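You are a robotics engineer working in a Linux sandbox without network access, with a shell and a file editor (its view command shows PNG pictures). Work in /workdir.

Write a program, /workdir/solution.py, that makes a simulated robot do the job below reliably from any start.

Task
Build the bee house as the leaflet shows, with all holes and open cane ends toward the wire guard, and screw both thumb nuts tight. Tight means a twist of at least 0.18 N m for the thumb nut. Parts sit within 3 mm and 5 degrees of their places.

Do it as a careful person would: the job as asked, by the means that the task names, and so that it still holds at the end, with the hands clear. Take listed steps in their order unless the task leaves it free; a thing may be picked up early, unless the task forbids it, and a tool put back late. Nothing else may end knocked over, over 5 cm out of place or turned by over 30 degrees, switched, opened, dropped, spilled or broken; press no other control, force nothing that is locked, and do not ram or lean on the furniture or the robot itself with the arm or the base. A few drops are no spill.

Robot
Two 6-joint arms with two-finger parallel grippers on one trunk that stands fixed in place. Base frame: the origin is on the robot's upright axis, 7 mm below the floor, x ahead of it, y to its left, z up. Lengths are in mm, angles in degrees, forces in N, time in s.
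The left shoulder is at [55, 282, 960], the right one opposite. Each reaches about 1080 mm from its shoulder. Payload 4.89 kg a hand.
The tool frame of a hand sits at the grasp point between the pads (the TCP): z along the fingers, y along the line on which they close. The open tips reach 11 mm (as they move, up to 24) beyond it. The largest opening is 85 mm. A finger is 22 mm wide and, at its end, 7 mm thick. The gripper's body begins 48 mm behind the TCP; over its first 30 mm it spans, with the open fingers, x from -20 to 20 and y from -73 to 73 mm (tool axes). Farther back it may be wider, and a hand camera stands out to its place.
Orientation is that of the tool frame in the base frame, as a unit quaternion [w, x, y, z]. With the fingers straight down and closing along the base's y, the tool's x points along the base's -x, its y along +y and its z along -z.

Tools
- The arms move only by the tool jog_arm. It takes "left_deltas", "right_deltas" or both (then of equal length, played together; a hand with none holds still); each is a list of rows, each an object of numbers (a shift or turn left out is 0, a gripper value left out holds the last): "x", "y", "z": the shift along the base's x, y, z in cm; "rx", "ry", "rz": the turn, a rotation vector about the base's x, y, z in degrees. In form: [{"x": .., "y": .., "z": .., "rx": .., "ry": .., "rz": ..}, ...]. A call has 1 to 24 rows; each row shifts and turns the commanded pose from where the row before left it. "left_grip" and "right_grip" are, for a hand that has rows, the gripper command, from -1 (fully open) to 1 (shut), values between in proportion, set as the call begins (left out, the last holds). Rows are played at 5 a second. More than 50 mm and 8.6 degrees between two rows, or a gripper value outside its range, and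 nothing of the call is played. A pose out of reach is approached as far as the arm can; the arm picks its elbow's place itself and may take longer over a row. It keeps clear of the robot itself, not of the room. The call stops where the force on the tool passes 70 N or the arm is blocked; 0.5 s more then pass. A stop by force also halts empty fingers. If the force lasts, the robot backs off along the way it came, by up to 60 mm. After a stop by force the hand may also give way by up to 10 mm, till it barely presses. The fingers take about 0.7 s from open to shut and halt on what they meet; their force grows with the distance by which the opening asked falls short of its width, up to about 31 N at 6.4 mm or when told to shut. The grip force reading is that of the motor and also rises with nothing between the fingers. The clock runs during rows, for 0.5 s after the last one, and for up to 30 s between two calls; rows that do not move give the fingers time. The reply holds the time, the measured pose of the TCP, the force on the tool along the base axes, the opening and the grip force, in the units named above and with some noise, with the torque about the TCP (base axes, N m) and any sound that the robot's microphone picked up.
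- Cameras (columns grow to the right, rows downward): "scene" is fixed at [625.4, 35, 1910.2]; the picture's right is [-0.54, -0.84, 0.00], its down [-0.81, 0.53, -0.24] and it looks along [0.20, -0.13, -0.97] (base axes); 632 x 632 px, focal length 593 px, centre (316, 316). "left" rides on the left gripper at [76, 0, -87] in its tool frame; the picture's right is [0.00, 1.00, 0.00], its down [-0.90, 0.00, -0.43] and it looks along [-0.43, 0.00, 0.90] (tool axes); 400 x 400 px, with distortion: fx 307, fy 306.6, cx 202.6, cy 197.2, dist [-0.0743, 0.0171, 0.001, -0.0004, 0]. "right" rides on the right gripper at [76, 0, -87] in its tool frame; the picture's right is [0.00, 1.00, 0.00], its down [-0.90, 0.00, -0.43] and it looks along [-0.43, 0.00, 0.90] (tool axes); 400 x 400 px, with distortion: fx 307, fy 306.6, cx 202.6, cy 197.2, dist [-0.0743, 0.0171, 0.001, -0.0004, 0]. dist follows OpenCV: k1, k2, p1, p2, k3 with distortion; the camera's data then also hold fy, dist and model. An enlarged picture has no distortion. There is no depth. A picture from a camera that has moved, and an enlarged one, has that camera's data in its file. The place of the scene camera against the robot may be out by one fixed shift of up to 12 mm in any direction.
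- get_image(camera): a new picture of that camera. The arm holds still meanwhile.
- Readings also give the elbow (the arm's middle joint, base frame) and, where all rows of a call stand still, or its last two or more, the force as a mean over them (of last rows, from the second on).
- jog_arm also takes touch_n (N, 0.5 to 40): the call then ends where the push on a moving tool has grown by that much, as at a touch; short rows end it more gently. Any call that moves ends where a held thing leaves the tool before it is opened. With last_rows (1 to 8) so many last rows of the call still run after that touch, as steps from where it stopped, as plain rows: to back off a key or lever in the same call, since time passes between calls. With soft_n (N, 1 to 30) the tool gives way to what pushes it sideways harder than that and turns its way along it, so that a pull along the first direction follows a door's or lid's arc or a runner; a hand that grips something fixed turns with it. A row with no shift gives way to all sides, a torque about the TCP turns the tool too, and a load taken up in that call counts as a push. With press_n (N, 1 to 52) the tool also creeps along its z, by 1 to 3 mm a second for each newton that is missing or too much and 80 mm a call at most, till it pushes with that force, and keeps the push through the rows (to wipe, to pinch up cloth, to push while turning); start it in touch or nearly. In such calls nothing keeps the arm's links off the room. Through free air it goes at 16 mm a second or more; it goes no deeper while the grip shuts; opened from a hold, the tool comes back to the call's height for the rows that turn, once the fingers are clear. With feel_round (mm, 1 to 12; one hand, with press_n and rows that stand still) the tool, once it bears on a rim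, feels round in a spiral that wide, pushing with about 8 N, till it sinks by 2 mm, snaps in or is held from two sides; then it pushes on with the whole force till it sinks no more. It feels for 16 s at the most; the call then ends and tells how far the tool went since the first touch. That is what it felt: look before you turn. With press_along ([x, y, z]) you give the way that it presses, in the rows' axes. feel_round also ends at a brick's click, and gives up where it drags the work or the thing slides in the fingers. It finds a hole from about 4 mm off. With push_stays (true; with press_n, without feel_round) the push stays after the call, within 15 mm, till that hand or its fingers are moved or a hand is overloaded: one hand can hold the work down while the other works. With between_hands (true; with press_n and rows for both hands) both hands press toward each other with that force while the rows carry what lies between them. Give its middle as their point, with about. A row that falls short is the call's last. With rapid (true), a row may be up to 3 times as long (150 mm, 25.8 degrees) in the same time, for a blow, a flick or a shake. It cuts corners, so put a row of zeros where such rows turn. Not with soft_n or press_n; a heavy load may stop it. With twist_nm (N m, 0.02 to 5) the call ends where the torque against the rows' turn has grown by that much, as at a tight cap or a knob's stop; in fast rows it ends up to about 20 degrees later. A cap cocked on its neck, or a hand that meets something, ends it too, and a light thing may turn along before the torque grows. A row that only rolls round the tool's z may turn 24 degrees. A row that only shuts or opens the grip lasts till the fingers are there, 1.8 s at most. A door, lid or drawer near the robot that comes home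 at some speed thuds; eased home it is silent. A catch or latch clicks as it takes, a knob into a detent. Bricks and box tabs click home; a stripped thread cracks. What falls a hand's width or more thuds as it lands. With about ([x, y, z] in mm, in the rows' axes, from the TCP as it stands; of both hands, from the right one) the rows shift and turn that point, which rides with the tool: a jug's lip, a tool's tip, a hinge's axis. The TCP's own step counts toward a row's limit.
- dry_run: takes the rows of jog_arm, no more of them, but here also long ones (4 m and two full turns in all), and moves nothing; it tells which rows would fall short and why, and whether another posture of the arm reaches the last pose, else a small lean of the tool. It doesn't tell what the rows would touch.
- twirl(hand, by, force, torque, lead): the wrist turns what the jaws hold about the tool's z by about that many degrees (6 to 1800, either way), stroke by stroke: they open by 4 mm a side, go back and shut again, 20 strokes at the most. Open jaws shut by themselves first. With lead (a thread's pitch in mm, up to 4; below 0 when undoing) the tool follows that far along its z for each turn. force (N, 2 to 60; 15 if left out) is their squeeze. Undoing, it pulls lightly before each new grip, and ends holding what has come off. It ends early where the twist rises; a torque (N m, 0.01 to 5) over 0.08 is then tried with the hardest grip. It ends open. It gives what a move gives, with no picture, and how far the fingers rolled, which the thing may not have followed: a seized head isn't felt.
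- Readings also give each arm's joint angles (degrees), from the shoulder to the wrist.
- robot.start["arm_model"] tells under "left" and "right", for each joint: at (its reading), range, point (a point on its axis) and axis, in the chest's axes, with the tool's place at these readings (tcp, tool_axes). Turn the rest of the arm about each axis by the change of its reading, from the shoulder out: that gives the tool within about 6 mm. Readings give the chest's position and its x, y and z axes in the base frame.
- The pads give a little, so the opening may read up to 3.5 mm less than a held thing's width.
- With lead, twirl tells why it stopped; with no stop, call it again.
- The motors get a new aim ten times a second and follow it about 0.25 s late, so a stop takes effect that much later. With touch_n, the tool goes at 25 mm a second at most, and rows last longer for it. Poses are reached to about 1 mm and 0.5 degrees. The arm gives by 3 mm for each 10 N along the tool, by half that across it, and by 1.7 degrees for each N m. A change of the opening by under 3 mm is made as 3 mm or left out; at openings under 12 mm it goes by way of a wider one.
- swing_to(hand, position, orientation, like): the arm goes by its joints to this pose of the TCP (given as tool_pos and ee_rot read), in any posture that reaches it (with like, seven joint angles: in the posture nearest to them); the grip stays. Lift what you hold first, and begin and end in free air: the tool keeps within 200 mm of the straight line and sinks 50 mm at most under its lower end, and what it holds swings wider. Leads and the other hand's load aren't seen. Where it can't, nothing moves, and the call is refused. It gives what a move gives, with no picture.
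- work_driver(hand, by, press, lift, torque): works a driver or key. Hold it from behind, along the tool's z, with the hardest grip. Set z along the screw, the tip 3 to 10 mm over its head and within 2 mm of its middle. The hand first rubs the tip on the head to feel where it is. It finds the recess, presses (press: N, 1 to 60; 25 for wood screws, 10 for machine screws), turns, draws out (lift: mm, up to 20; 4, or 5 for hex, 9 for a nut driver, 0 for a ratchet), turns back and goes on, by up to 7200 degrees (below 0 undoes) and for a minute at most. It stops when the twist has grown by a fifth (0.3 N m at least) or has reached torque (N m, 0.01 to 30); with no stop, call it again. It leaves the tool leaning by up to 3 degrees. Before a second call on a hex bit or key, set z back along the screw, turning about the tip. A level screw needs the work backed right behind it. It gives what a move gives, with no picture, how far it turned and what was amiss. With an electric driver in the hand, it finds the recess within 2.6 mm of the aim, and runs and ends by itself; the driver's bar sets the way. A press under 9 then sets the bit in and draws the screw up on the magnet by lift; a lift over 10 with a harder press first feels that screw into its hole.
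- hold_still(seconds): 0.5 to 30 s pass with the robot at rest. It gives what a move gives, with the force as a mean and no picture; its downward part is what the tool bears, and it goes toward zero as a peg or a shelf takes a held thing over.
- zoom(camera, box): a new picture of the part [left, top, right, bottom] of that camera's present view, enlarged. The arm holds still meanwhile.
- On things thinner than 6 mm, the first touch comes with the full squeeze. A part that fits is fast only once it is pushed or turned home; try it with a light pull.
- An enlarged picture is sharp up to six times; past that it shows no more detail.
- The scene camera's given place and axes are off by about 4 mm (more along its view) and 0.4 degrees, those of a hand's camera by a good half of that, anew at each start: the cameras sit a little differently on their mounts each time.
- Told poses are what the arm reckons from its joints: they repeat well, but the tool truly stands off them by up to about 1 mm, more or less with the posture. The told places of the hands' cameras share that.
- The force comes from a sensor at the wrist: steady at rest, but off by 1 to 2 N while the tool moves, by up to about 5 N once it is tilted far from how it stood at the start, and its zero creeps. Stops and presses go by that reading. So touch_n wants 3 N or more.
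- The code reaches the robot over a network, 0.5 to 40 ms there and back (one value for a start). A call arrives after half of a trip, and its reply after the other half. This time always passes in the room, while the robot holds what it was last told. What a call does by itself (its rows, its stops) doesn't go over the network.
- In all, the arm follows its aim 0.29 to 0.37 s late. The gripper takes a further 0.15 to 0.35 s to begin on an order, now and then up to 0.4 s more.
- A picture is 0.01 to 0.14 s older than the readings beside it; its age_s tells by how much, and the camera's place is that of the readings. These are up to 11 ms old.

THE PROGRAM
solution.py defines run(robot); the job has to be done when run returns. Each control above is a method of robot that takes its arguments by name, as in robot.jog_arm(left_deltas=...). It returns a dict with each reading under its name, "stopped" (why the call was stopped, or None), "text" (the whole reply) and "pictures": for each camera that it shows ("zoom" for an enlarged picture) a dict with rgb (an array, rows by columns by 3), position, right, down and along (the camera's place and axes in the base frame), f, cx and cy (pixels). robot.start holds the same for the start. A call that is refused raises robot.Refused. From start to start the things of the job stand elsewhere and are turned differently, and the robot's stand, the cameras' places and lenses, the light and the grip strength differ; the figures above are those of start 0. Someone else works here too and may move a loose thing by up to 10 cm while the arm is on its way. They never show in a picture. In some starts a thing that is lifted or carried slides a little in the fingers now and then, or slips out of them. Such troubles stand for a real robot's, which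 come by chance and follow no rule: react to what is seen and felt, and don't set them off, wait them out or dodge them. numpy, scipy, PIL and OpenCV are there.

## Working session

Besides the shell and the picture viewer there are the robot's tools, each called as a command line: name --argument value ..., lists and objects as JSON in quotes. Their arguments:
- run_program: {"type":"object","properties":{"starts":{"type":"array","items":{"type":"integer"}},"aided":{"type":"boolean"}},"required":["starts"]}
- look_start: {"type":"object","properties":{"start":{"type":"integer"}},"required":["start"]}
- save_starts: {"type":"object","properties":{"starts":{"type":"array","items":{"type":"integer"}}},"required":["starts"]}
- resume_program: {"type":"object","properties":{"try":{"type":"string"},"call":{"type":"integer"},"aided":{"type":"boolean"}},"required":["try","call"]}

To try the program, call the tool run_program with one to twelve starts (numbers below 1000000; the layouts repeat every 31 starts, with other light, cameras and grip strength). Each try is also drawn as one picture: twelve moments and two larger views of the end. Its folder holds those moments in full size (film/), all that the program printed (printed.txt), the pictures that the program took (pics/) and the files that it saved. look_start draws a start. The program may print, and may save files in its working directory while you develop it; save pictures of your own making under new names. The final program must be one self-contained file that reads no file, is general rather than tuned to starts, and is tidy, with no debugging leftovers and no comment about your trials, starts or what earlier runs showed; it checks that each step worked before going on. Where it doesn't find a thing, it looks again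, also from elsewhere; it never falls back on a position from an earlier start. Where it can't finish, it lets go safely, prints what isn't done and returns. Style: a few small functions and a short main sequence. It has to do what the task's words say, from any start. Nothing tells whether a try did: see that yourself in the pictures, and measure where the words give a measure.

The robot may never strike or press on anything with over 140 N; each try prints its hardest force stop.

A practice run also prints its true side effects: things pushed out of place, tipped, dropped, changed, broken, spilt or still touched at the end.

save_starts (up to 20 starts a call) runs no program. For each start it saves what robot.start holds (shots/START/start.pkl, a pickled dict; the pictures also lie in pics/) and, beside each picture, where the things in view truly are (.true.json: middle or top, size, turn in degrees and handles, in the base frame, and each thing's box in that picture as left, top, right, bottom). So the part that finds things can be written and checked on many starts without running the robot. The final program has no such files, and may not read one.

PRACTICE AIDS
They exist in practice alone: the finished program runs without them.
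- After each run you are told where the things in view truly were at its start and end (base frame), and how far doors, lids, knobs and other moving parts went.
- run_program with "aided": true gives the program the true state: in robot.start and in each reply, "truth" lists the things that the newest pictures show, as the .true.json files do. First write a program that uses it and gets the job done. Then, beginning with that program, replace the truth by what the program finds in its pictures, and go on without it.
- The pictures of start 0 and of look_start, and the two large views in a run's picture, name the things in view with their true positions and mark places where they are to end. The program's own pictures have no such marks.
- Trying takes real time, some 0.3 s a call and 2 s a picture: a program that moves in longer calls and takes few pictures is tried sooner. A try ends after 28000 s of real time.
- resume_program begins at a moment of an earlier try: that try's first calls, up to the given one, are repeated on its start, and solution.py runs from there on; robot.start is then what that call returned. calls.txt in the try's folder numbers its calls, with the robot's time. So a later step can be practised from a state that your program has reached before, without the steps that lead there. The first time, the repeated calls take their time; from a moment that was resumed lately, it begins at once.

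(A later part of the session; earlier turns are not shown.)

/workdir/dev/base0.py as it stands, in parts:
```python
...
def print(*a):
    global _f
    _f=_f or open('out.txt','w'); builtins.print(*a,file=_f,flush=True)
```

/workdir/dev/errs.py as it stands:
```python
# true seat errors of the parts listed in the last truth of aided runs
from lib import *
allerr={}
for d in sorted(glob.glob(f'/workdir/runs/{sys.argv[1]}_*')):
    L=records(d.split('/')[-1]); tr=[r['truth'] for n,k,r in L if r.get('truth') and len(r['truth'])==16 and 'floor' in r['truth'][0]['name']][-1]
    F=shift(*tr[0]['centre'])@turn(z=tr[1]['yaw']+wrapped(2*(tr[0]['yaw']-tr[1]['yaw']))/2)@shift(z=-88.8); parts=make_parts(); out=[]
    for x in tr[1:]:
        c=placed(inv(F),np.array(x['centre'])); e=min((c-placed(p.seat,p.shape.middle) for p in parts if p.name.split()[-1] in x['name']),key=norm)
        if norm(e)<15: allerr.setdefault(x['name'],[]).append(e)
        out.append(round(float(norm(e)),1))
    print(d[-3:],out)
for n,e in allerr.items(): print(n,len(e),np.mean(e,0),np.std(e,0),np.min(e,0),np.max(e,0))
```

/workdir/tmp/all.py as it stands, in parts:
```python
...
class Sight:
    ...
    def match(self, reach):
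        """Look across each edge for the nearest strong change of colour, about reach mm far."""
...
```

View /workdir/tmp/a.png

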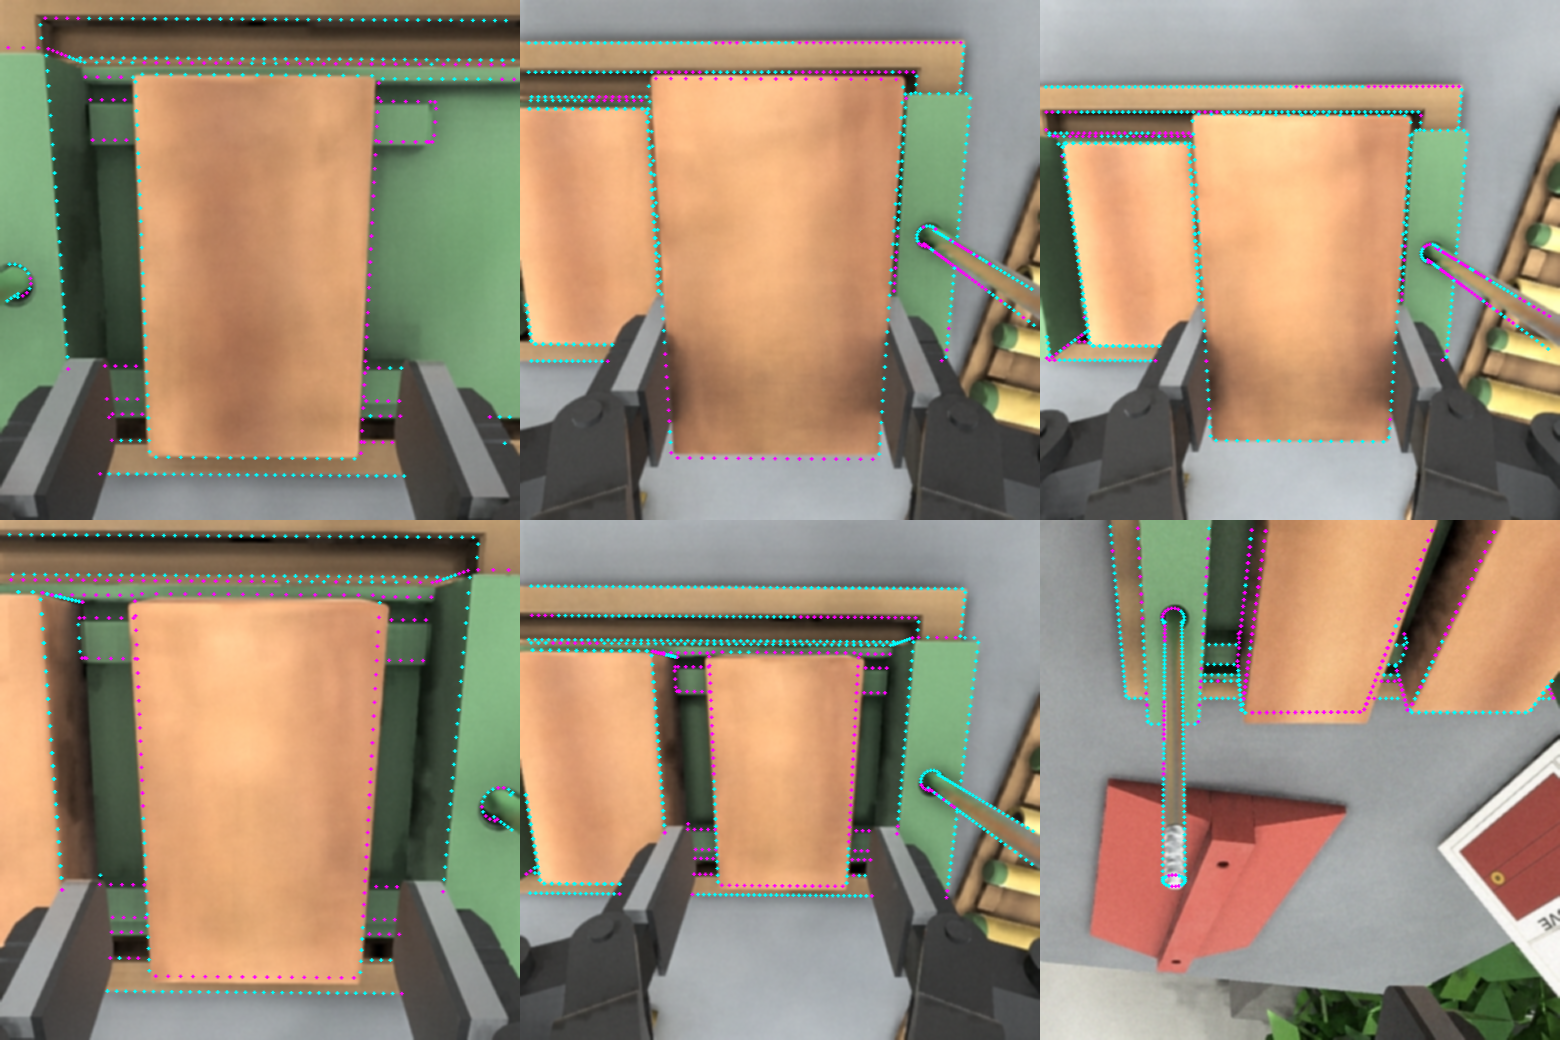

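```bash
cd /workdir; cat > dev/seats.py <<'E'
import glob,re,sys,numpy as np,collections
R=collections.defaultdict(list); B=collections.defaultdict(list)
for d in sorted(sum([glob.glob(f'/workdir/runs/{t}_*') for t in sys.argv[1:]],[])):
    left=m=None; on=False
    for l in open(d+'/out.txt'):
        w=l.split('] ',1)[-1].split(); 
        if not w or not l.startswith('['): continue
        call=l[1:].split()[0]
        if w[0]=='direct': on=True
        elif w[0]=='TROUBLE': on=False
        elif w[0]=='lowered': left=float(w[3]); m=None
        elif w[0]=='recheck': m=[float(x) for x in re.findall(r' ([\d.]+) ([\d.]+) \[',l)[0]]
        elif w[0]=='BLOCKED': B[re.match(r'[a-z ]+',' '.join(w[1:])).group().strip()].append((d.split('t')[-1],round(left,1)))
        elif w[0]=='seated?' and on: R[re.match(r'[a-z ]+',' '.join(w[1:])).group().strip()].append((left,m and m[0],m and m[1],d.split('/')[-1].replace('_start',':'),call)); on=False
for k,v in R.items():
    L=np.array([x[0] for x in v]); print(k,len(v),'left',np.percentile(L,[0,10,50,90,97,100]).round(1))
    if v[0][1]: print('   merit',np.percentile([x[1] for x in v],[0,3,10,50,90]).round(2),sorted(v,key=lambda x:x[1])[:6])
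    print('   blocked',' '.join(f'{a}:{b}' for a,b in B[k]))
E
python dev/seats.py 023 026; python dev/errs.py 023 | cut -c1-200 | head -30; cat runs/026_*/calls.txt | grep -io "sound.*" | sort | uniq -c | sort -rn | head
```

```text
green tray 22 left [1.3 1.6 1.9 2.4 2.8 3.4]
   blocked 204:5.2
drilled block 44 left [0.9 1.2 1.7 2.2 3.  3.1]
   merit [0.38 0.77 0.84 0.87 0.89] [(3.1, 0.38, 0.57, '026:204', '139'), (1.6999999999999318, 0.77, 0.77, '023:65', '132'), (1.7000000000000455, 0.78, 0.81, '023:79', '108'), (1.5, 0.81, 0.81, '026:201', '161'), (2.8999999999999773, 0.84, 0.83, '023:74', '113'), (0.8999999999999773, 0.84, 0.89, '023:79', '125')]
   blocked 201:10.0 203:10.5 203:9.9 203:10.6 204:7.4
yellow tray 22 left [1.3 1.5 2.2 3.1 3.7 3.9]
   blocked 204:5.1 204:5.1 204:4.5 204:5.5 204:4.6 204:4.2 209:6.0
thick cane 88 left [0.3 0.9 1.8 2.4 2.7 3. ]
   merit [0.58 0.76 0.77 0.85 0.88] [(3.0, 0.58, 0.56, '026:209', '191'), (0.5, 0.72, 0.73, '023:72', '227'), (1.8999999999999773, 0.75, 0.75, '023:79', '160'), (1.2, 0.76, 0.81, '026:202', '220'), (0.8, 0.76, 0.77, '026:207', '211'), (0.2999999999999545, 0.77, 0.77, '023:65', '220')]
   blocked 201:10.4 204:10.4 210:12.3
blue tray 22 left [0.7 0.8 1.5 2.6 2.8 3.1]
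   blocked 
thin cane 109 left [-0.1  0.7  1.5  2.4  2.6  3.1]
   merit [0.56 0.66 0.69 0.76 0.84] [(1.4, 0.56, 0.57, '026:209', '313'), (0.9, 0.61, 0.71, '026:204', '354'), (2.2, 0.66, 0.66, '026:201', '383'), (2.4, 0.66, 0.64, '026:209', '295'), (2.5, 0.66, 0.66, '026:211', '344'), (0.6000000000000227, 0.67, 0.67, '023:65', '324')]
   blocked 72:5.9 72:6.5 72:5.5 74:5.9
wire guard 20 left [2.9 3.6 4.2 5.2 5.8 6.4]
   blocked 72:-0.1 210:-0.4
back panel 20 left [2.2 3.3 4.5 5.2 5.9 6.8]
   blocked 64:-0.4 75:-0.4 75:-0.2 202:0.0 202:0.3 207:0.0
roof 20 left [0.5 1.  1.5 2.6 3.3 3.8]
   blocked 65:51.9 79:51.9 79:53.3 79:35.2 79:51.7 203:56.5
thumb nut 40 left [-1.1  0.7  1.4  2.   2.3  2.8]
   blocked 62:7.8 75:6.7 75:7.2 75:6.7 201:5.9 201:7.7 201:7.4 201:5.5 201:5.3 201:7.3 201:6.2 201:8.3 201:7.3 201:6.8 201:8.4 201:5.4
t62 [1.4, 1.1, 1.9, 1.0, 0.9, 0.3, 0.6, 0.6, 1.0, 0.5, 0.8, 1.4, 1.5, 1.0, 0.8]
t64 [1.3, 1.2, 1.2, 1.3, 0.8, 1.7, 0.9, 1.6, 0.3, 0.6, 0.4, 0.3, 1.1, 0.8, 0.6]
t65 [1.3, 1.5, 1.9, 1.6, 2.1, 1.0, 0.9, 1.1, 1.4, 1.0, 1.5, 1.4, 1.4, 1.5, 1.1]
t70 [0.8, 2.4, 1.2, 0.8, 1.2, 0.8, 1.2, 1.0, 1.0, 0.5, 1.8, 1.0, 0.8, 0.9, 0.8]
t72 [0.2, 0.9, 0.6, 1.0, 1.0, 1.0, 1.1, 0.7, 1.2, 2.1, 1.4, 1.8, 1.2, 0.8, 1.2]
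t74 [1.0, 0.4, 1.2, 1.0, 1.3, 1.2, 1.3, 1.5, 1.0, 1.1, 53.3, 1.6, 1.4, 1.3, 507.8]
t75 [1.3, 2.5, 1.6, 0.8, 1.4, 1.4, 1.0, 1.5, 0.3, 1.2, 1.5, 1.0, 1.1, 2.0, 1.1]
t77 [117.3, 250.8, 406.4, 223.9, 171.1, 150.5, 157.1, 190.3, 332.2, 189.2, 158.6, 152.3, 172.1, 212.9, 422.7]
t79 [1.6, 1.4, 1.2, 1.3, 1.0, 1.1, 1.2, 1.7, 1.0, 1.4, 1.3, 1.3, 1.1, 1.3, 1.1]
t80 [324.2, 273.8, 330.2, 288.7, 221.6, 186.2, 170.4, 180.8, 427.6, 242.4, 201.7, 176.0, 173.4, 194.5, 574.5]
t81 [1.0, 1.1, 1.2, 1.0, 0.7, 0.9, 1.3, 1.2, 0.3, 0.7, 1.5, 1.0, 0.7, 1.2, 1.5]
t82 [1.3, 1.3, 1.5, 1.3, 1.8, 1.6, 0.9, 1.1, 1.0, 1.4, 1.0, 1.0, 0.7, 1.4, 0.9]
nest tray 30 [ 0.   -0.45  0.33] [0.7  0.46 0.45] [-1.08 -1.31 -0.7 ] [1.   0.09 0.8 ]
drilled block 20 [-0.15 -0.91  0.4 ] [0.65 0.67 0.49] [-1.12 -2.24 -0.2 ] [1.18 0.24 0.8 ]
thick bamboo cane 40 [-0.04 -0.19  0.42] [0.7  0.71 0.48] [-1.57 -1.48 -0.2 ] [1.39 1.27 0.8 ]
thin bamboo cane 49 [ 0.28 -0.26  0.2 ] [0.81 0.76 0.3 ] [-1.4  -1.77 -0.7 ] [1.91 1.96 0.3 ]
back panel 9 [-0.29  0.15  0.38] [0.77 0.29 0.42] [-1.21 -0.23 -0.4 ] [1.09 0.81 0.6 ]
```

```bash
cd /workdir && wc -l src/*.py && cat src/10_geometry.py src/20_kit.py src/30_vision.py
```

```text
  157 src/10_geometry.py
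  153 src/20_kit.py
  323 src/30_vision.py
  210 src/40_arm.py
  134 src/50_bench.py
  202 src/55_survey.py
  290 src/60_plan.py
  297 src/70_skills.py
   53 src/80_main.py
 1819 total
"""Builds the bee house of the leaflet and screws its two thumb nuts tight.

Every part is known by its shape.  The shapes are fitted to the edges in the pictures, which
gives the places of the parts and the errors of the cameras' mounts.  For each step of the
leaflet a grasp is chosen that is within reach and clear of everything else; the part is then
picked, measured in the hand, lowered by feel and looked at in its place.

Lengths are in mm, angles in degrees, forces in N; poses are 4 x 4 matrices in the base frame.
"""
from contextlib import suppress
from copy import copy
from functools import lru_cache
from itertools import product

import cv2
import numpy as np
from numpy.linalg import inv, norm
from scipy.spatial import ConvexHull
from scipy.spatial.transform import Rotation


class Trouble(Exception):
    """A step did not work out."""


# ------------------------------------------------------------------------------------ geometry

SIDES = (-1, 1)
UP = np.array([0.0, 0.0, 1.0])


def unit(v):
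    return v / (norm(v, axis=-1, keepdims=True) + 1e-12)


def shift(x=0.0, y=0.0, z=0.0):
    T = np.eye(4)
    T[:3, 3] = x, y, z
    return T


def turn(x=0.0, y=0.0, z=0.0):
    T = np.eye(4)
    T[:3, :3] = cv2.Rodrigues(np.radians([float(x), float(y), float(z)]))[0]
    return T


def turn_of(T):
    return Rotation.from_matrix(T[:3, :3]).as_rotvec(degrees=True)


def placed(T, points):
    return points @ T[:3, :3].T + T[:3, 3]


def moved(T, step):
    """T after a step [shift, turn] in base axes about its own origin."""
    return shift(*(T[:3, 3] + step[:3])) @ turn(*step[3:]) @ shift(*-T[:3, 3]) @ T


def step_between(A, B):
    return np.r_[B[:3, 3] - A[:3, 3], turn_of(B @ inv(A))]


def bearing(v):
    return np.degrees(np.arctan2(v[1], v[0]))


def wrapped(angle):
    return (angle + 180) % 360 - 180


def prism(outline, axis, low, high):
    return np.vstack([np.insert(np.array(outline, float), axis, end, axis=1) for end in (low, high)])


def box(x0, x1, y0, y1, z0, z1):
    return prism([(x0, y0), (x1, y0), (x1, y1), (x0, y1)], 2, z0, z1)


def ring(centre, radius, axis=2, count=20):
    a = np.arange(count) * 2 * np.pi / count
    return np.insert(radius * np.c_[np.cos(a), np.sin(a)], axis, 0, axis=1) + centre


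def along(starts, ends, spacing=3.0):
    """Points on straight lines, each with the direction of its line."""
    counts = np.maximum(1, np.round(norm(ends - starts, axis=1) / spacing)).astype(int)
    line = np.repeat(np.arange(len(counts)), counts)
    part = np.concatenate([(np.arange(n) + 0.5) / n for n in counts])[:, None]
    return np.c_[starts[line] + part * (ends - starts)[line], unit(ends - starts)[line]]


def around(loop):
    return along(loop, np.roll(loop, 1, axis=0))


def prism_edges(corners):
    low, high = np.split(corners, 2)
    return np.vstack([around(low), around(high), along(low, high)])


class Shape:
    """A rigid body made of convex prisms and of cylinders (end, other end, radius).

    marks are closed outlines on its faces, such as the rims of holes."""

    def __init__(self, prisms=(), cylinders=(), marks=()):
        self.cylinders = [(np.array(a, float), np.array(b, float), r) for a, b, r in cylinders]
        drums = [np.vstack([ring(end, r, np.argmax(abs(b - a)), 12) for end in (a, b)]) for a, b, r in self.cylinders]
        rims = [ring(end, 1.01 * r, np.argmax(abs(b - a))) for a, b, r in self.cylinders for end in (a, b)]
        solids = [*prisms, *drums]
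        faces = [np.unique(ConvexHull(corners).equations.round(5), axis=0) for corners in solids]
        self.solids = [(f[:, :3].astype("f4"), f[:, 3:].astype("f4")) for f in faces]
        self.corners = np.vstack(solids)
        self.corners = self.corners[ConvexHull(self.corners).vertices]
        self.low, self.high = self.corners.min(0), self.corners.max(0)
        self.middle = (self.low + self.high) / 2
        self.radius = norm(self.corners - self.middle, axis=1).max()
        self.wire = np.vstack([prism_edges(corners)[:, :3] for corners in solids])
        self.edges = np.vstack([self.outer(prism_edges(p)) for p in prisms] + [around(m) for m in [*marks, *rims]])

    def distance(self, points):
        """How far points are outside the body at least; below 0 inside."""
        columns = points.T.astype("f4")
        return np.min([(normals @ columns + offsets).max(0) for normals, offsets in self.solids], axis=0)

    def outer(self, edges):
        """Those edge points at which the whole body has a corner that juts out."""
        a = np.arange(24)[:, None, None] * np.pi / 12
        u = unit(np.cross(edges[:, 3:], [0.31, 0.57, 0.76]))
        probes = edges[:, :3] + 0.2 * (u * np.cos(a) + np.cross(edges[:, 3:], u) * np.sin(a))
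        return edges[(self.distance(probes.reshape(-1, 3)).reshape(24, -1) < 0).sum(0) < 11]

    def hides(self, points, eye, margin):
        """Which points the body, grown by margin, hides from the eye; the eye's own casing hides nothing."""
        hidden, columns = np.zeros(len(points), bool), points.T.astype("f4")
        for normals, offsets in self.solids:
            here, there = normals @ columns + offsets - margin, normals @ eye[:, None].astype("f4") + offsets - margin
            part = here / np.where(here == there, 1e-6, here - there)
            enters = np.where(here > 0, np.where(there > 0, 2, part), 0).max(0)
            hidden |= (there > 12).any() & (enters < np.where((here <= 0) & (there > 0), part, 1).min(0))
        return hidden

    def contours(self, eye):
        """The edge points [place, direction], with the sides that cylinders show to the eye."""
        edges = [self.edges]
        for a, b, r in self.cylinders:
            side = r * unit(np.cross(b - a, eye - a))
            edges.append(along(np.array([a + side, a - side]), np.array([b + side, b - side]), 2.0))
        return np.vstack(edges)

    def outline(self, eye):
        edges = self.contours(eye)
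        return edges[~self.hides(edges[:, :3], eye, -0.1)]


# ------------------------------------------------------------------------------------- the kit
# A part's frame is that of the finished house: x along the ridge, y toward the back panel, z up.
# Its origin is in the middle of the underside; that of a cane is in the middle of its axis.

ROD_X, ROD_TOP = 91.0, 177.6
FLOOR_TOP, SLOT_Y, SLOT_BOTTOM = 24.0, 58.0, 12.0
ROOF_TOP, NUT_TOP, PANEL_END, PANEL_TOP, RACK_PITCH = 42.0, 15.3, 95.0, 110.4, 33.0
UPRIGHT, TURNED, FLIPPED, TIPPED = np.eye(4), turn(z=180), turn(y=180), turn(x=90)
NOWHERE = np.eye(4)  # the pose of what has not been found: under the robot, in nothing's way
COLOURS = {  # the ranges of hue, of saturation and of brightness against the table's
    "red": (-12, 14, 0.33, 1, 0.3, 9), "wood": (14, 44, 0.22, 0.72, 0.36, 9), "yellow": (37, 66, 0.28, 1, 0.3, 9),
    "brass": (35, 82, 0.2, 1, 0.3, 9), "cane": (31, 64, 0.15, 0.68, 0.3, 9), "green": (58, 160, 0.13, 1, 0.2, 9),
    "blue": (192, 228, 0.26, 1, 0.3, 9), "paper": (0, 360, 0, 0.19, 1.12, 9), "dark": (0, 360, 0, 1, 0, 0.42)}


def spots(colour, xs, ys, zs):
    return [(colour, point) for point in product(xs, ys, zs)]


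class Thing:
    """A shape with spots of known colour on it, and its pose T.

    twins are the turns that leave it the same, doubles those that leave it nearly so,
    and rests are the poses in which it can lie on a table."""

    def __init__(self, name, kind, shape, coloured, twins=(), doubles=(), rests=()):
        self.name, self.kind, self.shape, self.T = name, kind, shape, NOWHERE
        self.colours = np.array([list(COLOURS).index(colour) for colour, _ in coloured], int)
        self.spots = np.array([point for _, point in coloured], float)
        self.twins, self.doubles = ([shift(*shape.middle) @ T @ shift(*-shape.middle) for T in (UPRIGHT, *turns)]
                                    for turns in (twins, doubles))
        self.rests = [shift(z=-placed(T, shape.corners)[:, 2].min()) @ T for T in (UPRIGHT, *rests)]
        self.seat = self.holder = self.source = None

    @property
    def middle(self):
        return placed(self.T, self.shape.middle)


def corners_of(things):
    return np.vstack([placed(thing.T, thing.shape.corners) for thing in things])


def put(things, T):
    """Move things as one, so that the first comes to the pose T."""
    move = T @ inv(things[0].T)
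    for thing in things:
        thing.T = move @ thing.T


def pegs(end, centres, gaps, top):
    starts, ends = np.r_[-end, centres + gaps / 2], np.r_[centres - gaps / 2, end]
    return [box(x0, x1, 31 * s, 41 * s, 0, top) for x0, x1 in zip(starts, ends) for s in SIDES]


def make_floor():
    slots = [box(-95.7, 95.7, s * SLOT_Y - 5.1, s * SLOT_Y + 5.1, FLOOR_TOP, 0)[:4] for s in SIDES]
    rods = [((s * ROD_X, 0, FLOOR_TOP - 5), (s * ROD_X, 0, ROD_TOP - 1), 3.0) for s in SIDES]
    shape = Shape([box(-115, 115, -75, 75, 0, FLOOR_TOP)], rods, slots)
    coloured = spots("wood", (-108, -70, -25, 25, 70, 108), (-69, -40, -14, 14, 40, 69), [FLOOR_TOP])
    return Thing("floor", "floor", shape, coloured, [TURNED])


def make_tray(colour, height, count, pitch, width, peg_top):
    nests = (np.arange(count) - (count - 1) / 2) * pitch
    solids = [box(-102, 102, -50, 50, 0, 8), box(-90, 90, 46.5, 50, 0, 17), *pegs(80, nests, width + 1.2, peg_top)]
    solids += [box(80 * s, 102 * s, -50, 50, 0, height) for s in SIDES]
    shape = Shape(solids, marks=[ring((s * ROD_X, 0, height), 3.95) for s in SIDES])
    coloured = spots(colour, (-94, 94), (-43, -25, 25, 43), [height]) + spots(colour, (-50, 0, 50), (-15, 15), [8])
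    tray = Thing(f"{colour} tray", "tray", shape, coloured, doubles=[TURNED])
    tray.nests = nests
    return tray


def make_block():
    holes = [ring((x, -45, z), 3.8, 1, 12) for x, z in product((-16, 0, 16), (9.5, 24.5))]
    coloured = spots("wood", (-20, 0, 20), (-39, -13, 13, 39), (0, 34)) + spots("wood", (-26, 26), (-35, 0, 35), (12, 22))
    coloured += spots("dark", (-16, 0, 16), [-45], (9.5, 24.5)) + spots("wood", (-16, 0, 16), [45], (9.5, 24.5))
    shape = Shape([box(-26, 26, -45, 45, 0, 34)], marks=holes)
    return Thing("drilled block", "block", shape, coloured, [FLIPPED], [TURNED], [turn(y=90), TIPPED, TIPPED @ TURNED])


def make_cane(name, radius):
    bore = ring((0, -45, 0), radius - 2, 1)[np.r_[1:10, 8:1:-1]]
    shape = Shape(cylinders=[((0, -45, 0), (0, 39, 0), radius), ((0, 39, 0), (0, 45, 0), radius)], marks=[bore])
    bands = [("cane", y) for y in (-41, -20, 0, 18, 35)] + [("green", 42)]
    coloured = [(colour, point) for colour, y in bands for point in ring((0, y, 0), radius, 1, 12)]
    return Thing(name, "cane", shape, coloured, doubles=[TURNED])


def make_panel(name, open_frame):
    solids, wires, twins = [box(-PANEL_END, PANEL_END, -4.5, 4.5, 0, PANEL_TOP)], [], [TURNED]
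    coloured = spots("wood", (-85, -45, 0, 45, 85), [0], (0, PANEL_TOP)) + spots("wood", (-89, 89), (-4.5, 4.5), (30, 55, 80))
    coloured += spots("wood", (-60, 0, 60), (-4.5, 4.5), (13, 105))
    if open_frame:
        solids = [box(-PANEL_END, PANEL_END, -4.5, 4.5, *z) for z in ((0, 16), (100.4, PANEL_TOP))]
        solids += [box(83 * s, PANEL_END * s, -4.5, 4.5, 0, PANEL_TOP) for s in SIDES]
        wires = [np.array([(-80, 0, z), (80, 0, z)]) for z in (37.5, 58.5, 79.5)]
    else:
        twins += [FLIPPED, FLIPPED @ TURNED]
    return Thing(name, "panel", Shape(solids, marks=wires), coloured, twins, [FLIPPED] * open_frame, [TIPPED])


def make_roof():
    solids = [prism([(-85, 0), (85, 0), (85, 7), (15, 28), (-15, 28), (-85, 7)], 0, -120, 120),
              box(-120, 120, -15, 15, 0, ROOF_TOP)]
    shape = Shape(solids, marks=[ring((s * ROD_X, 0, ROOF_TOP), 3.9) for s in SIDES])
    xs = (-112, -60, 0, 60, 112)
    coloured = spots("red", xs, (-78, 78), (0, 9.2)) + spots("red", xs, [0], (0, ROOF_TOP))
    return Thing("roof", "roof", shape, coloured, [TURNED])


def make_nut():
    shape = Shape(cylinders=[((0, 0, 5.3), (0, 0, NUT_TOP), 13.85), ((0, 0, 0), (0, 0, 5.3), 7.5)],
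                  marks=[ring((0, 0, z), 4.0) for z in (0, NUT_TOP)])
    coloured = [("brass", point) for z in (5.3, NUT_TOP) for point in ring((0, 0, z), 10, 2, 8)]
    twins = [turn(z=yaw) for yaw in range(30, 360, 30)]
    return Thing("thumb nut", "nut", shape, coloured, twins, [FLIPPED], [TIPPED, FLIPPED])


def make_rack():
    solids = [box(-151, 151, -50, 50, 0, 6), *pegs(152, np.arange(-4, 5) * 33.0, 19.5, 11)]
    coloured = spots("wood", np.linspace(-145, 145, 11), (-44, 44), [6]) + spots("cane", np.arange(-4, 5) * 33, (-25, 25), [15])
    return Thing("cane rack", "holder", Shape(solids), coloured)


def make_stand():
    coloured = spots("wood", (-100, -50, 0, 50, 100), (-35, 35), [20]) + spots("wood", (-80, 0, 80), (-22, 22), [114])
    return Thing("panel stand", "holder", Shape([box(-105, 105, -40, 40, 0, 20)]), coloured, doubles=[TURNED])


def make_leaflet():
    sheet = [("paper", (0.5 * s, y, 0.866 * s)) for y, s in product((-204, -100, 0, 100, 204), (5, 100, 200, 294))]
    return Thing("leaflet", "holder", Shape([prism([(0, 0), (150, 260), (150, 0)], 1, -210, 210)]), sheet)


def make_parts():
    """The parts in the leaflet's order, each with its seat on the floor."""
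    layers = [(make_tray("green", 44, 2, 72, 52, 17), [make_block() for _ in range(2)]),
              (make_tray("yellow", 30, 4, 35, 18, 15.5), [make_cane("thick cane", 9.0) for _ in range(4)]),
              (make_tray("blue", 25, 5, 29, 13, 14.5), [make_cane("thin cane", 6.5) for _ in range(5)])]
    seats, height = [], FLOOR_TOP
    for tray, fillers in layers:
        seats.append((tray, shift(z=height)))
        seats += [(filler, shift(x, 0, height + 8 - filler.shape.low[2])) for filler, x in zip(fillers, tray.nests)]
        height += tray.shape.high[2]
    seats += [(make_panel("wire guard", True), shift(0, -SLOT_Y, SLOT_BOTTOM)),
              (make_panel("back panel", False), shift(0, SLOT_Y, SLOT_BOTTOM)), (make_roof(), shift(z=height))]
    seats += [(make_nut(), shift(s * ROD_X, 0, height + ROOF_TOP)) for s in SIDES]
    for part, seat in seats:
        part.seat = seat
    return [part for part, _ in seats]

# -------------------------------------------------------------------------------------- vision

ON_TABLE = np.array([8, 8, 0.01, 0.001, 0.001, 6])  # how far a fit is likely to shift and turn a thing
AT_ANY_HEIGHT = np.array([8, 8, 10, 0.001, 0.001, 6])
ANYHOW = np.array([8, 8, 8, 5, 5, 6])
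COARSE, FINE, CLOSE = (5, 3, 2, 1.2), (3, 2.5, 1.5, 0.8, 0.6), (1.2, 0.8, 0.6, 0.5)  # how far fits look for edges
FOUND, SURE = 0.4, 0.6  # the least merit of a true match, and one that no false match reaches


def told_pose(picture):
    T = shift(*picture["position"])
    T[:3, :3] = Rotation.from_matrix(np.c_[picture["right"], picture["down"], picture["along"]]).as_matrix()
< truncated lines 334-364 >
....sum(1, keepdims=True)
            pixels = np.clip(rays * self.lens["f"] + [self.lens["cx"], self.lens["cy"]], 0, size)
            low, high = pixels.min(0), pixels.max(0)
        half = max(size / 12, *(high - low) / 2)
        middle = np.clip((low + high) / 2, half, size - half)
        return self.robot.zoom(camera=self.name, box=np.r_[middle - half, middle + half].tolist())["pictures"]["zoom"]


class View:
    """One picture, with its camera and the things that may hide each other in it."""

    def __init__(self, picture, camera, things):
        self.camera, self.things, self.f, self.told = camera, things, picture["f"], told_pose(picture)
        self.centre = np.array([picture["cx"], picture["cy"]]) - 0.5
        self.image = cv2.GaussianBlur(picture["rgb"].astype("f4"), (0, 0), 0.8)
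        self.size = np.array(self.image.shape[1::-1])
        hue, saturation, value = cv2.split(cv2.cvtColor(camera.balanced(self.image), cv2.COLOR_RGB2HSV))
        self.masks = np.array([((hue - h0) % 360 <= h1 - h0) & (saturation >= s0) & (saturation <= s1)
                               & (value >= v0) & (value <= v1) for h0, h1, s0, s1, v0, v1 in COLOURS.values()])
        self.masks[list(COLOURS).index("brass")] |= self.masks[list(COLOURS).index("paper")]  # brass may glare
        self.known = np.zeros(self.image.shape[:2], "u1")
        self.gaps = self.edge_distances()

    def ignore(self, things):
        """Let the edges of these things no longer count as a sign of anything else."""
        for thing in things:
            for edge in placed_edges(thing.T, Sight(self, thing).edges):
                ends, scale = self.pixels(edge[:3] + np.outer(SIDES, edge[3:]))
                cv2.polylines(self.known, [ends.round().astype("i4")], False, 1, max(2, round(2.5 / scale[0])))
        self.gaps = self.edge_distances()

    def edge_distances(self):
        """For each of 12 directions, how far each pixel is from an edge that runs that way."""
        dx, dy = cv2.Sobel(self.image, -1, 1, 0), cv2.Sobel(self.image, -1, 0, 1)
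        across = np.degrees(np.arctan2(2 * (dx * dy).sum(2), (dx * dx - dy * dy).sum(2))) / 2
        edge = cv2.Canny(self.image.astype("u1"), 22, 45, L2gradient=True) > 255 * self.known
        away = [~(edge & (abs((across - way) % 180 - 90) < 20)) for way in range(0, 180, 15)]
        return np.array([cv2.distanceTransform(a.astype("u1"), cv2.DIST_L2, 3) for a in away])

    @property
    def T(self):
        return self.told @ self.camera.T

    def pixels(self, points):
        """The pixels of points, and the size of a pixel at each."""
        q = placed(inv(self.T), points)
        scale = np.maximum(q[..., 2], 1) / self.f
        return q[..., :2] / scale[..., None] + self.centre, scale

    def ways(self, edges):
        return unit(self.pixels(edges[:, :3] + 0.1 * edges[:, 3:])[0] - self.pixels(edges[:, :3])[0])

    def inside(self, pixels, border=4):
        return ((pixels >= border) & (pixels < self.size - 1 - border)).all(-1)

    def read(self, maps, layers, points, outside):
        pixels = self.pixels(points)[0]
        u, v = np.moveaxis(np.clip(pixels + 0.5, 0, self.size - 1).astype(int), -1, 0)
        return np.where(self.inside(pixels, 0), maps[layers, v, u], outside)

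    def shows(self, points, thing, own_margin=None):
        shown = self.inside(self.pixels(points)[0])
        for other in self.things:
            if other is not thing:
                shown[shown] = ~hidden_by(other, points[shown], self.T[:3, 3], -1 if other.kind == "robot" else 0.3)
        if own_margin is not None:
            shown[shown] = ~hidden_by(thing, points[shown], self.T[:3, 3], own_margin)
        return shown


def hidden_by(thing, points, eye, margin):
    rays = unit(points - eye)
    hidden = norm(np.cross(rays, thing.middle - eye), axis=1) < thing.shape.radius + 3
    if hidden.any():
        back = inv(thing.T)
        hidden[hidden] = thing.shape.hides(placed(back, points[hidden]), placed(back, eye), margin)
    return hidden


def placed_edges(T, edges):
    return np.c_[placed(T, edges[:, :3]), edges[:, 3:] @ T[:3, :3].T]


class Sight:
    """The edges of one thing in one view, and where the picture has them."""

    def __init__(self, view, thing):
        self.view, self.thing = view, thing
        edges = thing.shape.outline(placed(inv(thing.T), view.T[:3, 3]))
        self.edges = edges[view.shows(placed(thing.T, edges[:, :3]), thing)]
        self.trust = np.where(self.edges[:, 2] < thing.shape.low[2] + 0.1, 0.3, 1.0)

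    def match(self, reach):
        """Look across each edge for the nearest strong change of colour, about reach mm far."""
        edges = placed_edges(self.thing.T, self.edges)
        pixels, scale = self.view.pixels(edges[:, :3])
        way = self.view.ways(edges)
        self.normal, self.width = way[:, ::-1] * [1, -1], max(1.5, reach / np.median(scale))
        steps = np.arange(-2 * self.width - 1, 2 * self.width + 1.1, 0.5)
        line = pixels[:, None] + self.normal[:, None] * steps[:, None]
        colour = np.mean([cv2.remap(self.view.image, (line + k * way[:, None]).astype("f4"), None, cv2.INTER_CUBIC,
                                    borderMode=cv2.BORDER_REPLICATE) for k in (-1.2, 0, 1.2)], axis=0)
        slope = norm(colour[:, 2:] - colour[:, :-2], axis=2)
        before, here, after = slope[:, :-2], slope[:, 1:-1], slope[:, 2:]
        merit = ((here > before) & (here >= after) & (here > 5)) * here * np.exp(-0.5 * (steps[2:-2] / self.width) ** 2)
        best = np.arange(len(edges)), merit.argmax(1)
        fine = 0.25 * (before - after)[best] / np.minimum((before - 2 * here + after)[best], -1e-6)
        self.found = merit[best] > 0
        self.target = pixels + self.normal * (self.found * (steps[2:-2][best[1]] + fine))[:, None]

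    def misses(self):
        """How many pixels each edge point is off, and how that grows as the point shifts."""
        points = placed(self.thing.T, self.edges[:, :3])
        pixels, scale = self.view.pixels(points)
        depth = -((pixels - self.view.centre) * self.normal).sum(1) / self.view.f
        growth = np.c_[self.normal, depth] / scale[:, None] @ self.view.T[:3, :3].T
        return ((pixels - self.target) * self.normal).sum(1), points, growth, scale

    def hits(self):
        """For each edge point, whether the picture has an edge there."""
        self.match(0.8)
        miss, points, _, scale = self.misses()
        known = self.view.read(self.view.known[None], 0, points, 0)
        return self.found & (abs(miss) < np.maximum(1.0, 0.6 / scale)) & (known == 0)


def sights_of(pairs):
    return [sight for sight in (Sight(*pair) for pair in pairs) if len(sight.edges) > 5]


def merit_of(views, things):
    """From 0 to 1: how well the things' edges and colours match the views."""
    hits, tints = [hit for sight in sights_of(product(views, things)) for hit in sight.hits()], []
    for view, thing in product(views, things):
        points = placed(thing.T, thing.spots)
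        shown = view.shows(points, thing, -0.5)
        tints += list(view.read(view.masks, thing.colours[shown], points[shown], 0))
    return sum(hits) / (len(hits) + 8) * (sum(tints) + 0.5) / (len(tints) + 1)


def fit(pairs, freedoms, reaches=FINE):
    """Move things and camera mounts till the edges of the (view, thing) pairs match the pictures.

    A freedom is (bodies that move as one, the frame they move in, the likely size of the move)."""
    sights = sights_of(pairs)
    stiffness = np.concatenate([spread for _, _, spread in freedoms]) ** -2.0
    total = np.zeros(len(stiffness))
    for reach, softness in product(reaches, (0.9, 0.5, 0.35)):
        H, b = np.diag(stiffness), stiffness * total
        for sight in sights:
            if softness == 0.9:
                sight.match(reach)
            miss, points, growth, scale = sight.misses()
            J = np.hstack([((sight.thing in bodies) - (sight.view.camera in bodies))
                           * levers(sight.view.T if frame is None else frame, points, growth)
                           for bodies, frame, _ in freedoms])
            weight = sight.found * sight.trust / (1 + (miss / (softness * sight.width)) ** 2) ** 2 / (1 + (0.4 / scale) ** 2)
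            H, b = H + J.T @ (J * weight[:, None]), b + J.T @ (weight * miss)
        change = -np.linalg.solve(H, b)
        total += change
        for (bodies, frame, _), step in zip(freedoms, change.reshape(-1, 6)):
            move = shift(*step[:3]) @ turn(*step[3:])
            for body in bodies:
                body.T = body.T @ move if frame is None else frame @ move @ inv(frame) @ body.T


def levers(frame, points, growth):
    return np.c_[growth @ frame[:3, :3], np.radians(np.cross(points - frame[:3, 3], growth) @ frame[:3, :3])]


def features(things, T, eye):
    """Some edge points and coloured spots that the eye would see with the first thing at T."""
    move = T @ inv(things[0].T)
    eye = placed(inv(move), eye)
    edges = np.vstack([placed_edges(t.T, t.shape.contours(placed(inv(t.T), eye))) for t in things])
    edges = edges[::1 + len(edges) // 260]
    points = np.vstack([edges[:, :3]] + [placed(t.T, t.spots) for t in things])
    shown = ~np.any([hidden_by(t, points, eye, -0.5) for t in things], axis=0)
    lines, dots = shown[:len(edges)], shown[len(edges):]
    colours = np.concatenate([t.colours for t in things])
    return placed_edges(move, edges[lines]), placed(move, points[len(edges):][dots]), colours[dots]


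def edge_score(view, edges, shifts, slack):
    """For each shift, how well the edges lie within slack of like edges in the picture."""
    there = placed_edges(shift(*shifts.mean(0)), edges)
    ways = np.round(bearing(view.ways(there).T) / 15).astype(int) % 12
    gaps = view.read(view.gaps, ways, edges[:, :3] + shifts[:, None], 999) * view.pixels(there[:, :3])[1]
    return np.maximum(0, 1 - gaps / slack).sum(1) / (len(edges) + 1)


def guesses(views, things, poses, shifts, slack):
    """Score the things at each pose and shift by colours and edges; the best shift of each pose."""
    found = []
    for T in poses:
        seen = [(view, *features(things, T, view.T[:3, 3] - shifts.mean(0))) for view in views]
        tints = np.hstack([view.read(view.masks, colours, dots + shifts[:, None], 0.5) for view, _, dots, colours in seen])
        tint = tints.sum(1) / max(1, tints.shape[1])
        likely = np.flatnonzero(tint > max(0.5, tint.max() - 0.25))
        if len(likely):
            score = tint[likely] ** 2 * sum(edge_score(view, edges, shifts[likely], slack) for view, edges, _, _ in seen)
            found.append((score.max(), shift(*shifts[likely[score.argmax()]]) @ T))
    return found


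def keep_best(things, found):
    """Leave the things at the best of some (merit, pose) and return that merit."""
    merit, T = max(found, key=lambda guess: guess[0], default=(0.0, things[0].T))
    put(things, T)
    return merit


def refined(views, things, T, spread, reaches=FINE):
    """Fit the things, beginning at the pose T.  Returns (merit, pose)."""
    put(things, T)
    fit(product(views, things), [(things, shift(*things[0].middle) @ turn(z=bearing(T[:3, 0])), spread)], reaches)
    return merit_of(views, things), things[0].T


def best_guess(views, things, found, spread=ON_TABLE, reaches=COARSE):
    """Fit the best few guesses, leave the things at the best of those and return its merit."""
    chosen, corners = [], things[0].shape.corners
    for _, T in sorted(found, key=lambda guess: -guess[0]):
        if len(chosen) < 4 and all(abs(placed(T - other, corners)).max() > 10 for other in chosen):
            chosen.append(T)
    return keep_best(things, [refined(views, things, T, spread, reaches) for T in chosen])


def grid(xs, ys, zs=(0.0,)):
    return np.stack(np.meshgrid(xs, ys, zs), -1).reshape(-1, 3).astype(float)


def likely_places(view, thing, rest, table, stacked):
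    """Where the thing's colour shows over the bare table or, if stacked, on top of other things."""
    step = 3 if thing.kind in ("nut", "cane") else 5
    places = grid(np.arange(400, 1300, step), np.arange(-830, 830, step), table + np.arange(0, 170 if stacked else 1, 2 * step))
    tops = places + UP * np.median(placed(rest, thing.spots)[:, 2])
    main = np.flatnonzero(np.bincount(thing.colours) > len(thing.colours) / 4)
    mask = cv2.dilate(view.masks[main].any(0).astype("u1"), np.ones((5, 5)))
    likely = view.read(mask[None], 0, tops, 0) > 0
    places, tops = places[likely], tops[likely]
    gaps = np.full(len(places), 99.0)
    for other in view.things:
        near = norm(places - other.middle, axis=1) < other.shape.radius + 50
        if other.name not in ("robot", "leaflet"):
            gaps[near] = np.minimum(gaps[near], other.shape.distance(placed(inv(other.T), places[near])))
    likely = (places[:, 2] == table) | (gaps < 0.3 * thing.shape.radius) if stacked else gaps > 5
    likely[likely] = view.shows(tops[likely], thing)
    return places[likely]


def search_table(view, things, rest, table, stacked=False):
    """Search all of the table that the view shows, away from the things that are known already."""
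    first = things[0]
    span = 1 if first.kind == "nut" and abs(rest[2, 2]) > 0.5 else 180 if first.kind in ("roof", "floor", "tray", "holder") else 360
    poses = [turn(z=yaw - 90) @ rest for yaw in range(0, span, 4)]
    put(things, NOWHERE)
    places = likely_places(view, first, rest, table, stacked)
    cells = np.unique(places // [200, 200, 9999], axis=0, return_inverse=True)[1].ravel()
    groups = [places[cells == cell] for cell in set(cells) if (cells == cell).sum() > 6]
    found = [guess for group in groups for guess in guesses([view], things, poses, group, 8)]
    return best_guess([view], things, found, ANYHOW if stacked else ON_TABLE)


def search_near(views, things, spread=ON_TABLE):
    """Search level, within 35 mm of where the things are thought to be."""
    poses = [moved(things[0].T, np.r_[0, 0, 0, 0, 0, yaw]) for yaw in np.arange(-6, 7, 2)]
    offsets = np.linspace(-35, 35, 29)
    return best_guess(views, things, guesses(views, things, poses, grid(offsets, offsets), 6), spread)


def search_freely(views, things):
    """Search at any height and tilt, by ever smaller random steps."""
    thing, random = things[0], np.random.default_rng(0)
    middle, angles = shift(*thing.shape.middle), {"cane": [22, 0, 14], "nut": [25, 25, 0]}.get(thing.kind, [18, 18, 18])
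    for size in (1, 1, 0.7, 0.5, 0.35, 0.25, 0.15):
        turns = np.vstack([0 * UP, random.uniform(-size, size, (30, 3)) * angles])
        poses = [thing.T @ middle @ turn(*t) @ inv(middle) for t in turns]
        found = guesses(views, things, poses, random.uniform(-size, size, (1500, 3)) * 25, 1 + 8 * size)
        keep_best(things, found)
    return best_guess(views, things, found, ANYHOW)
```

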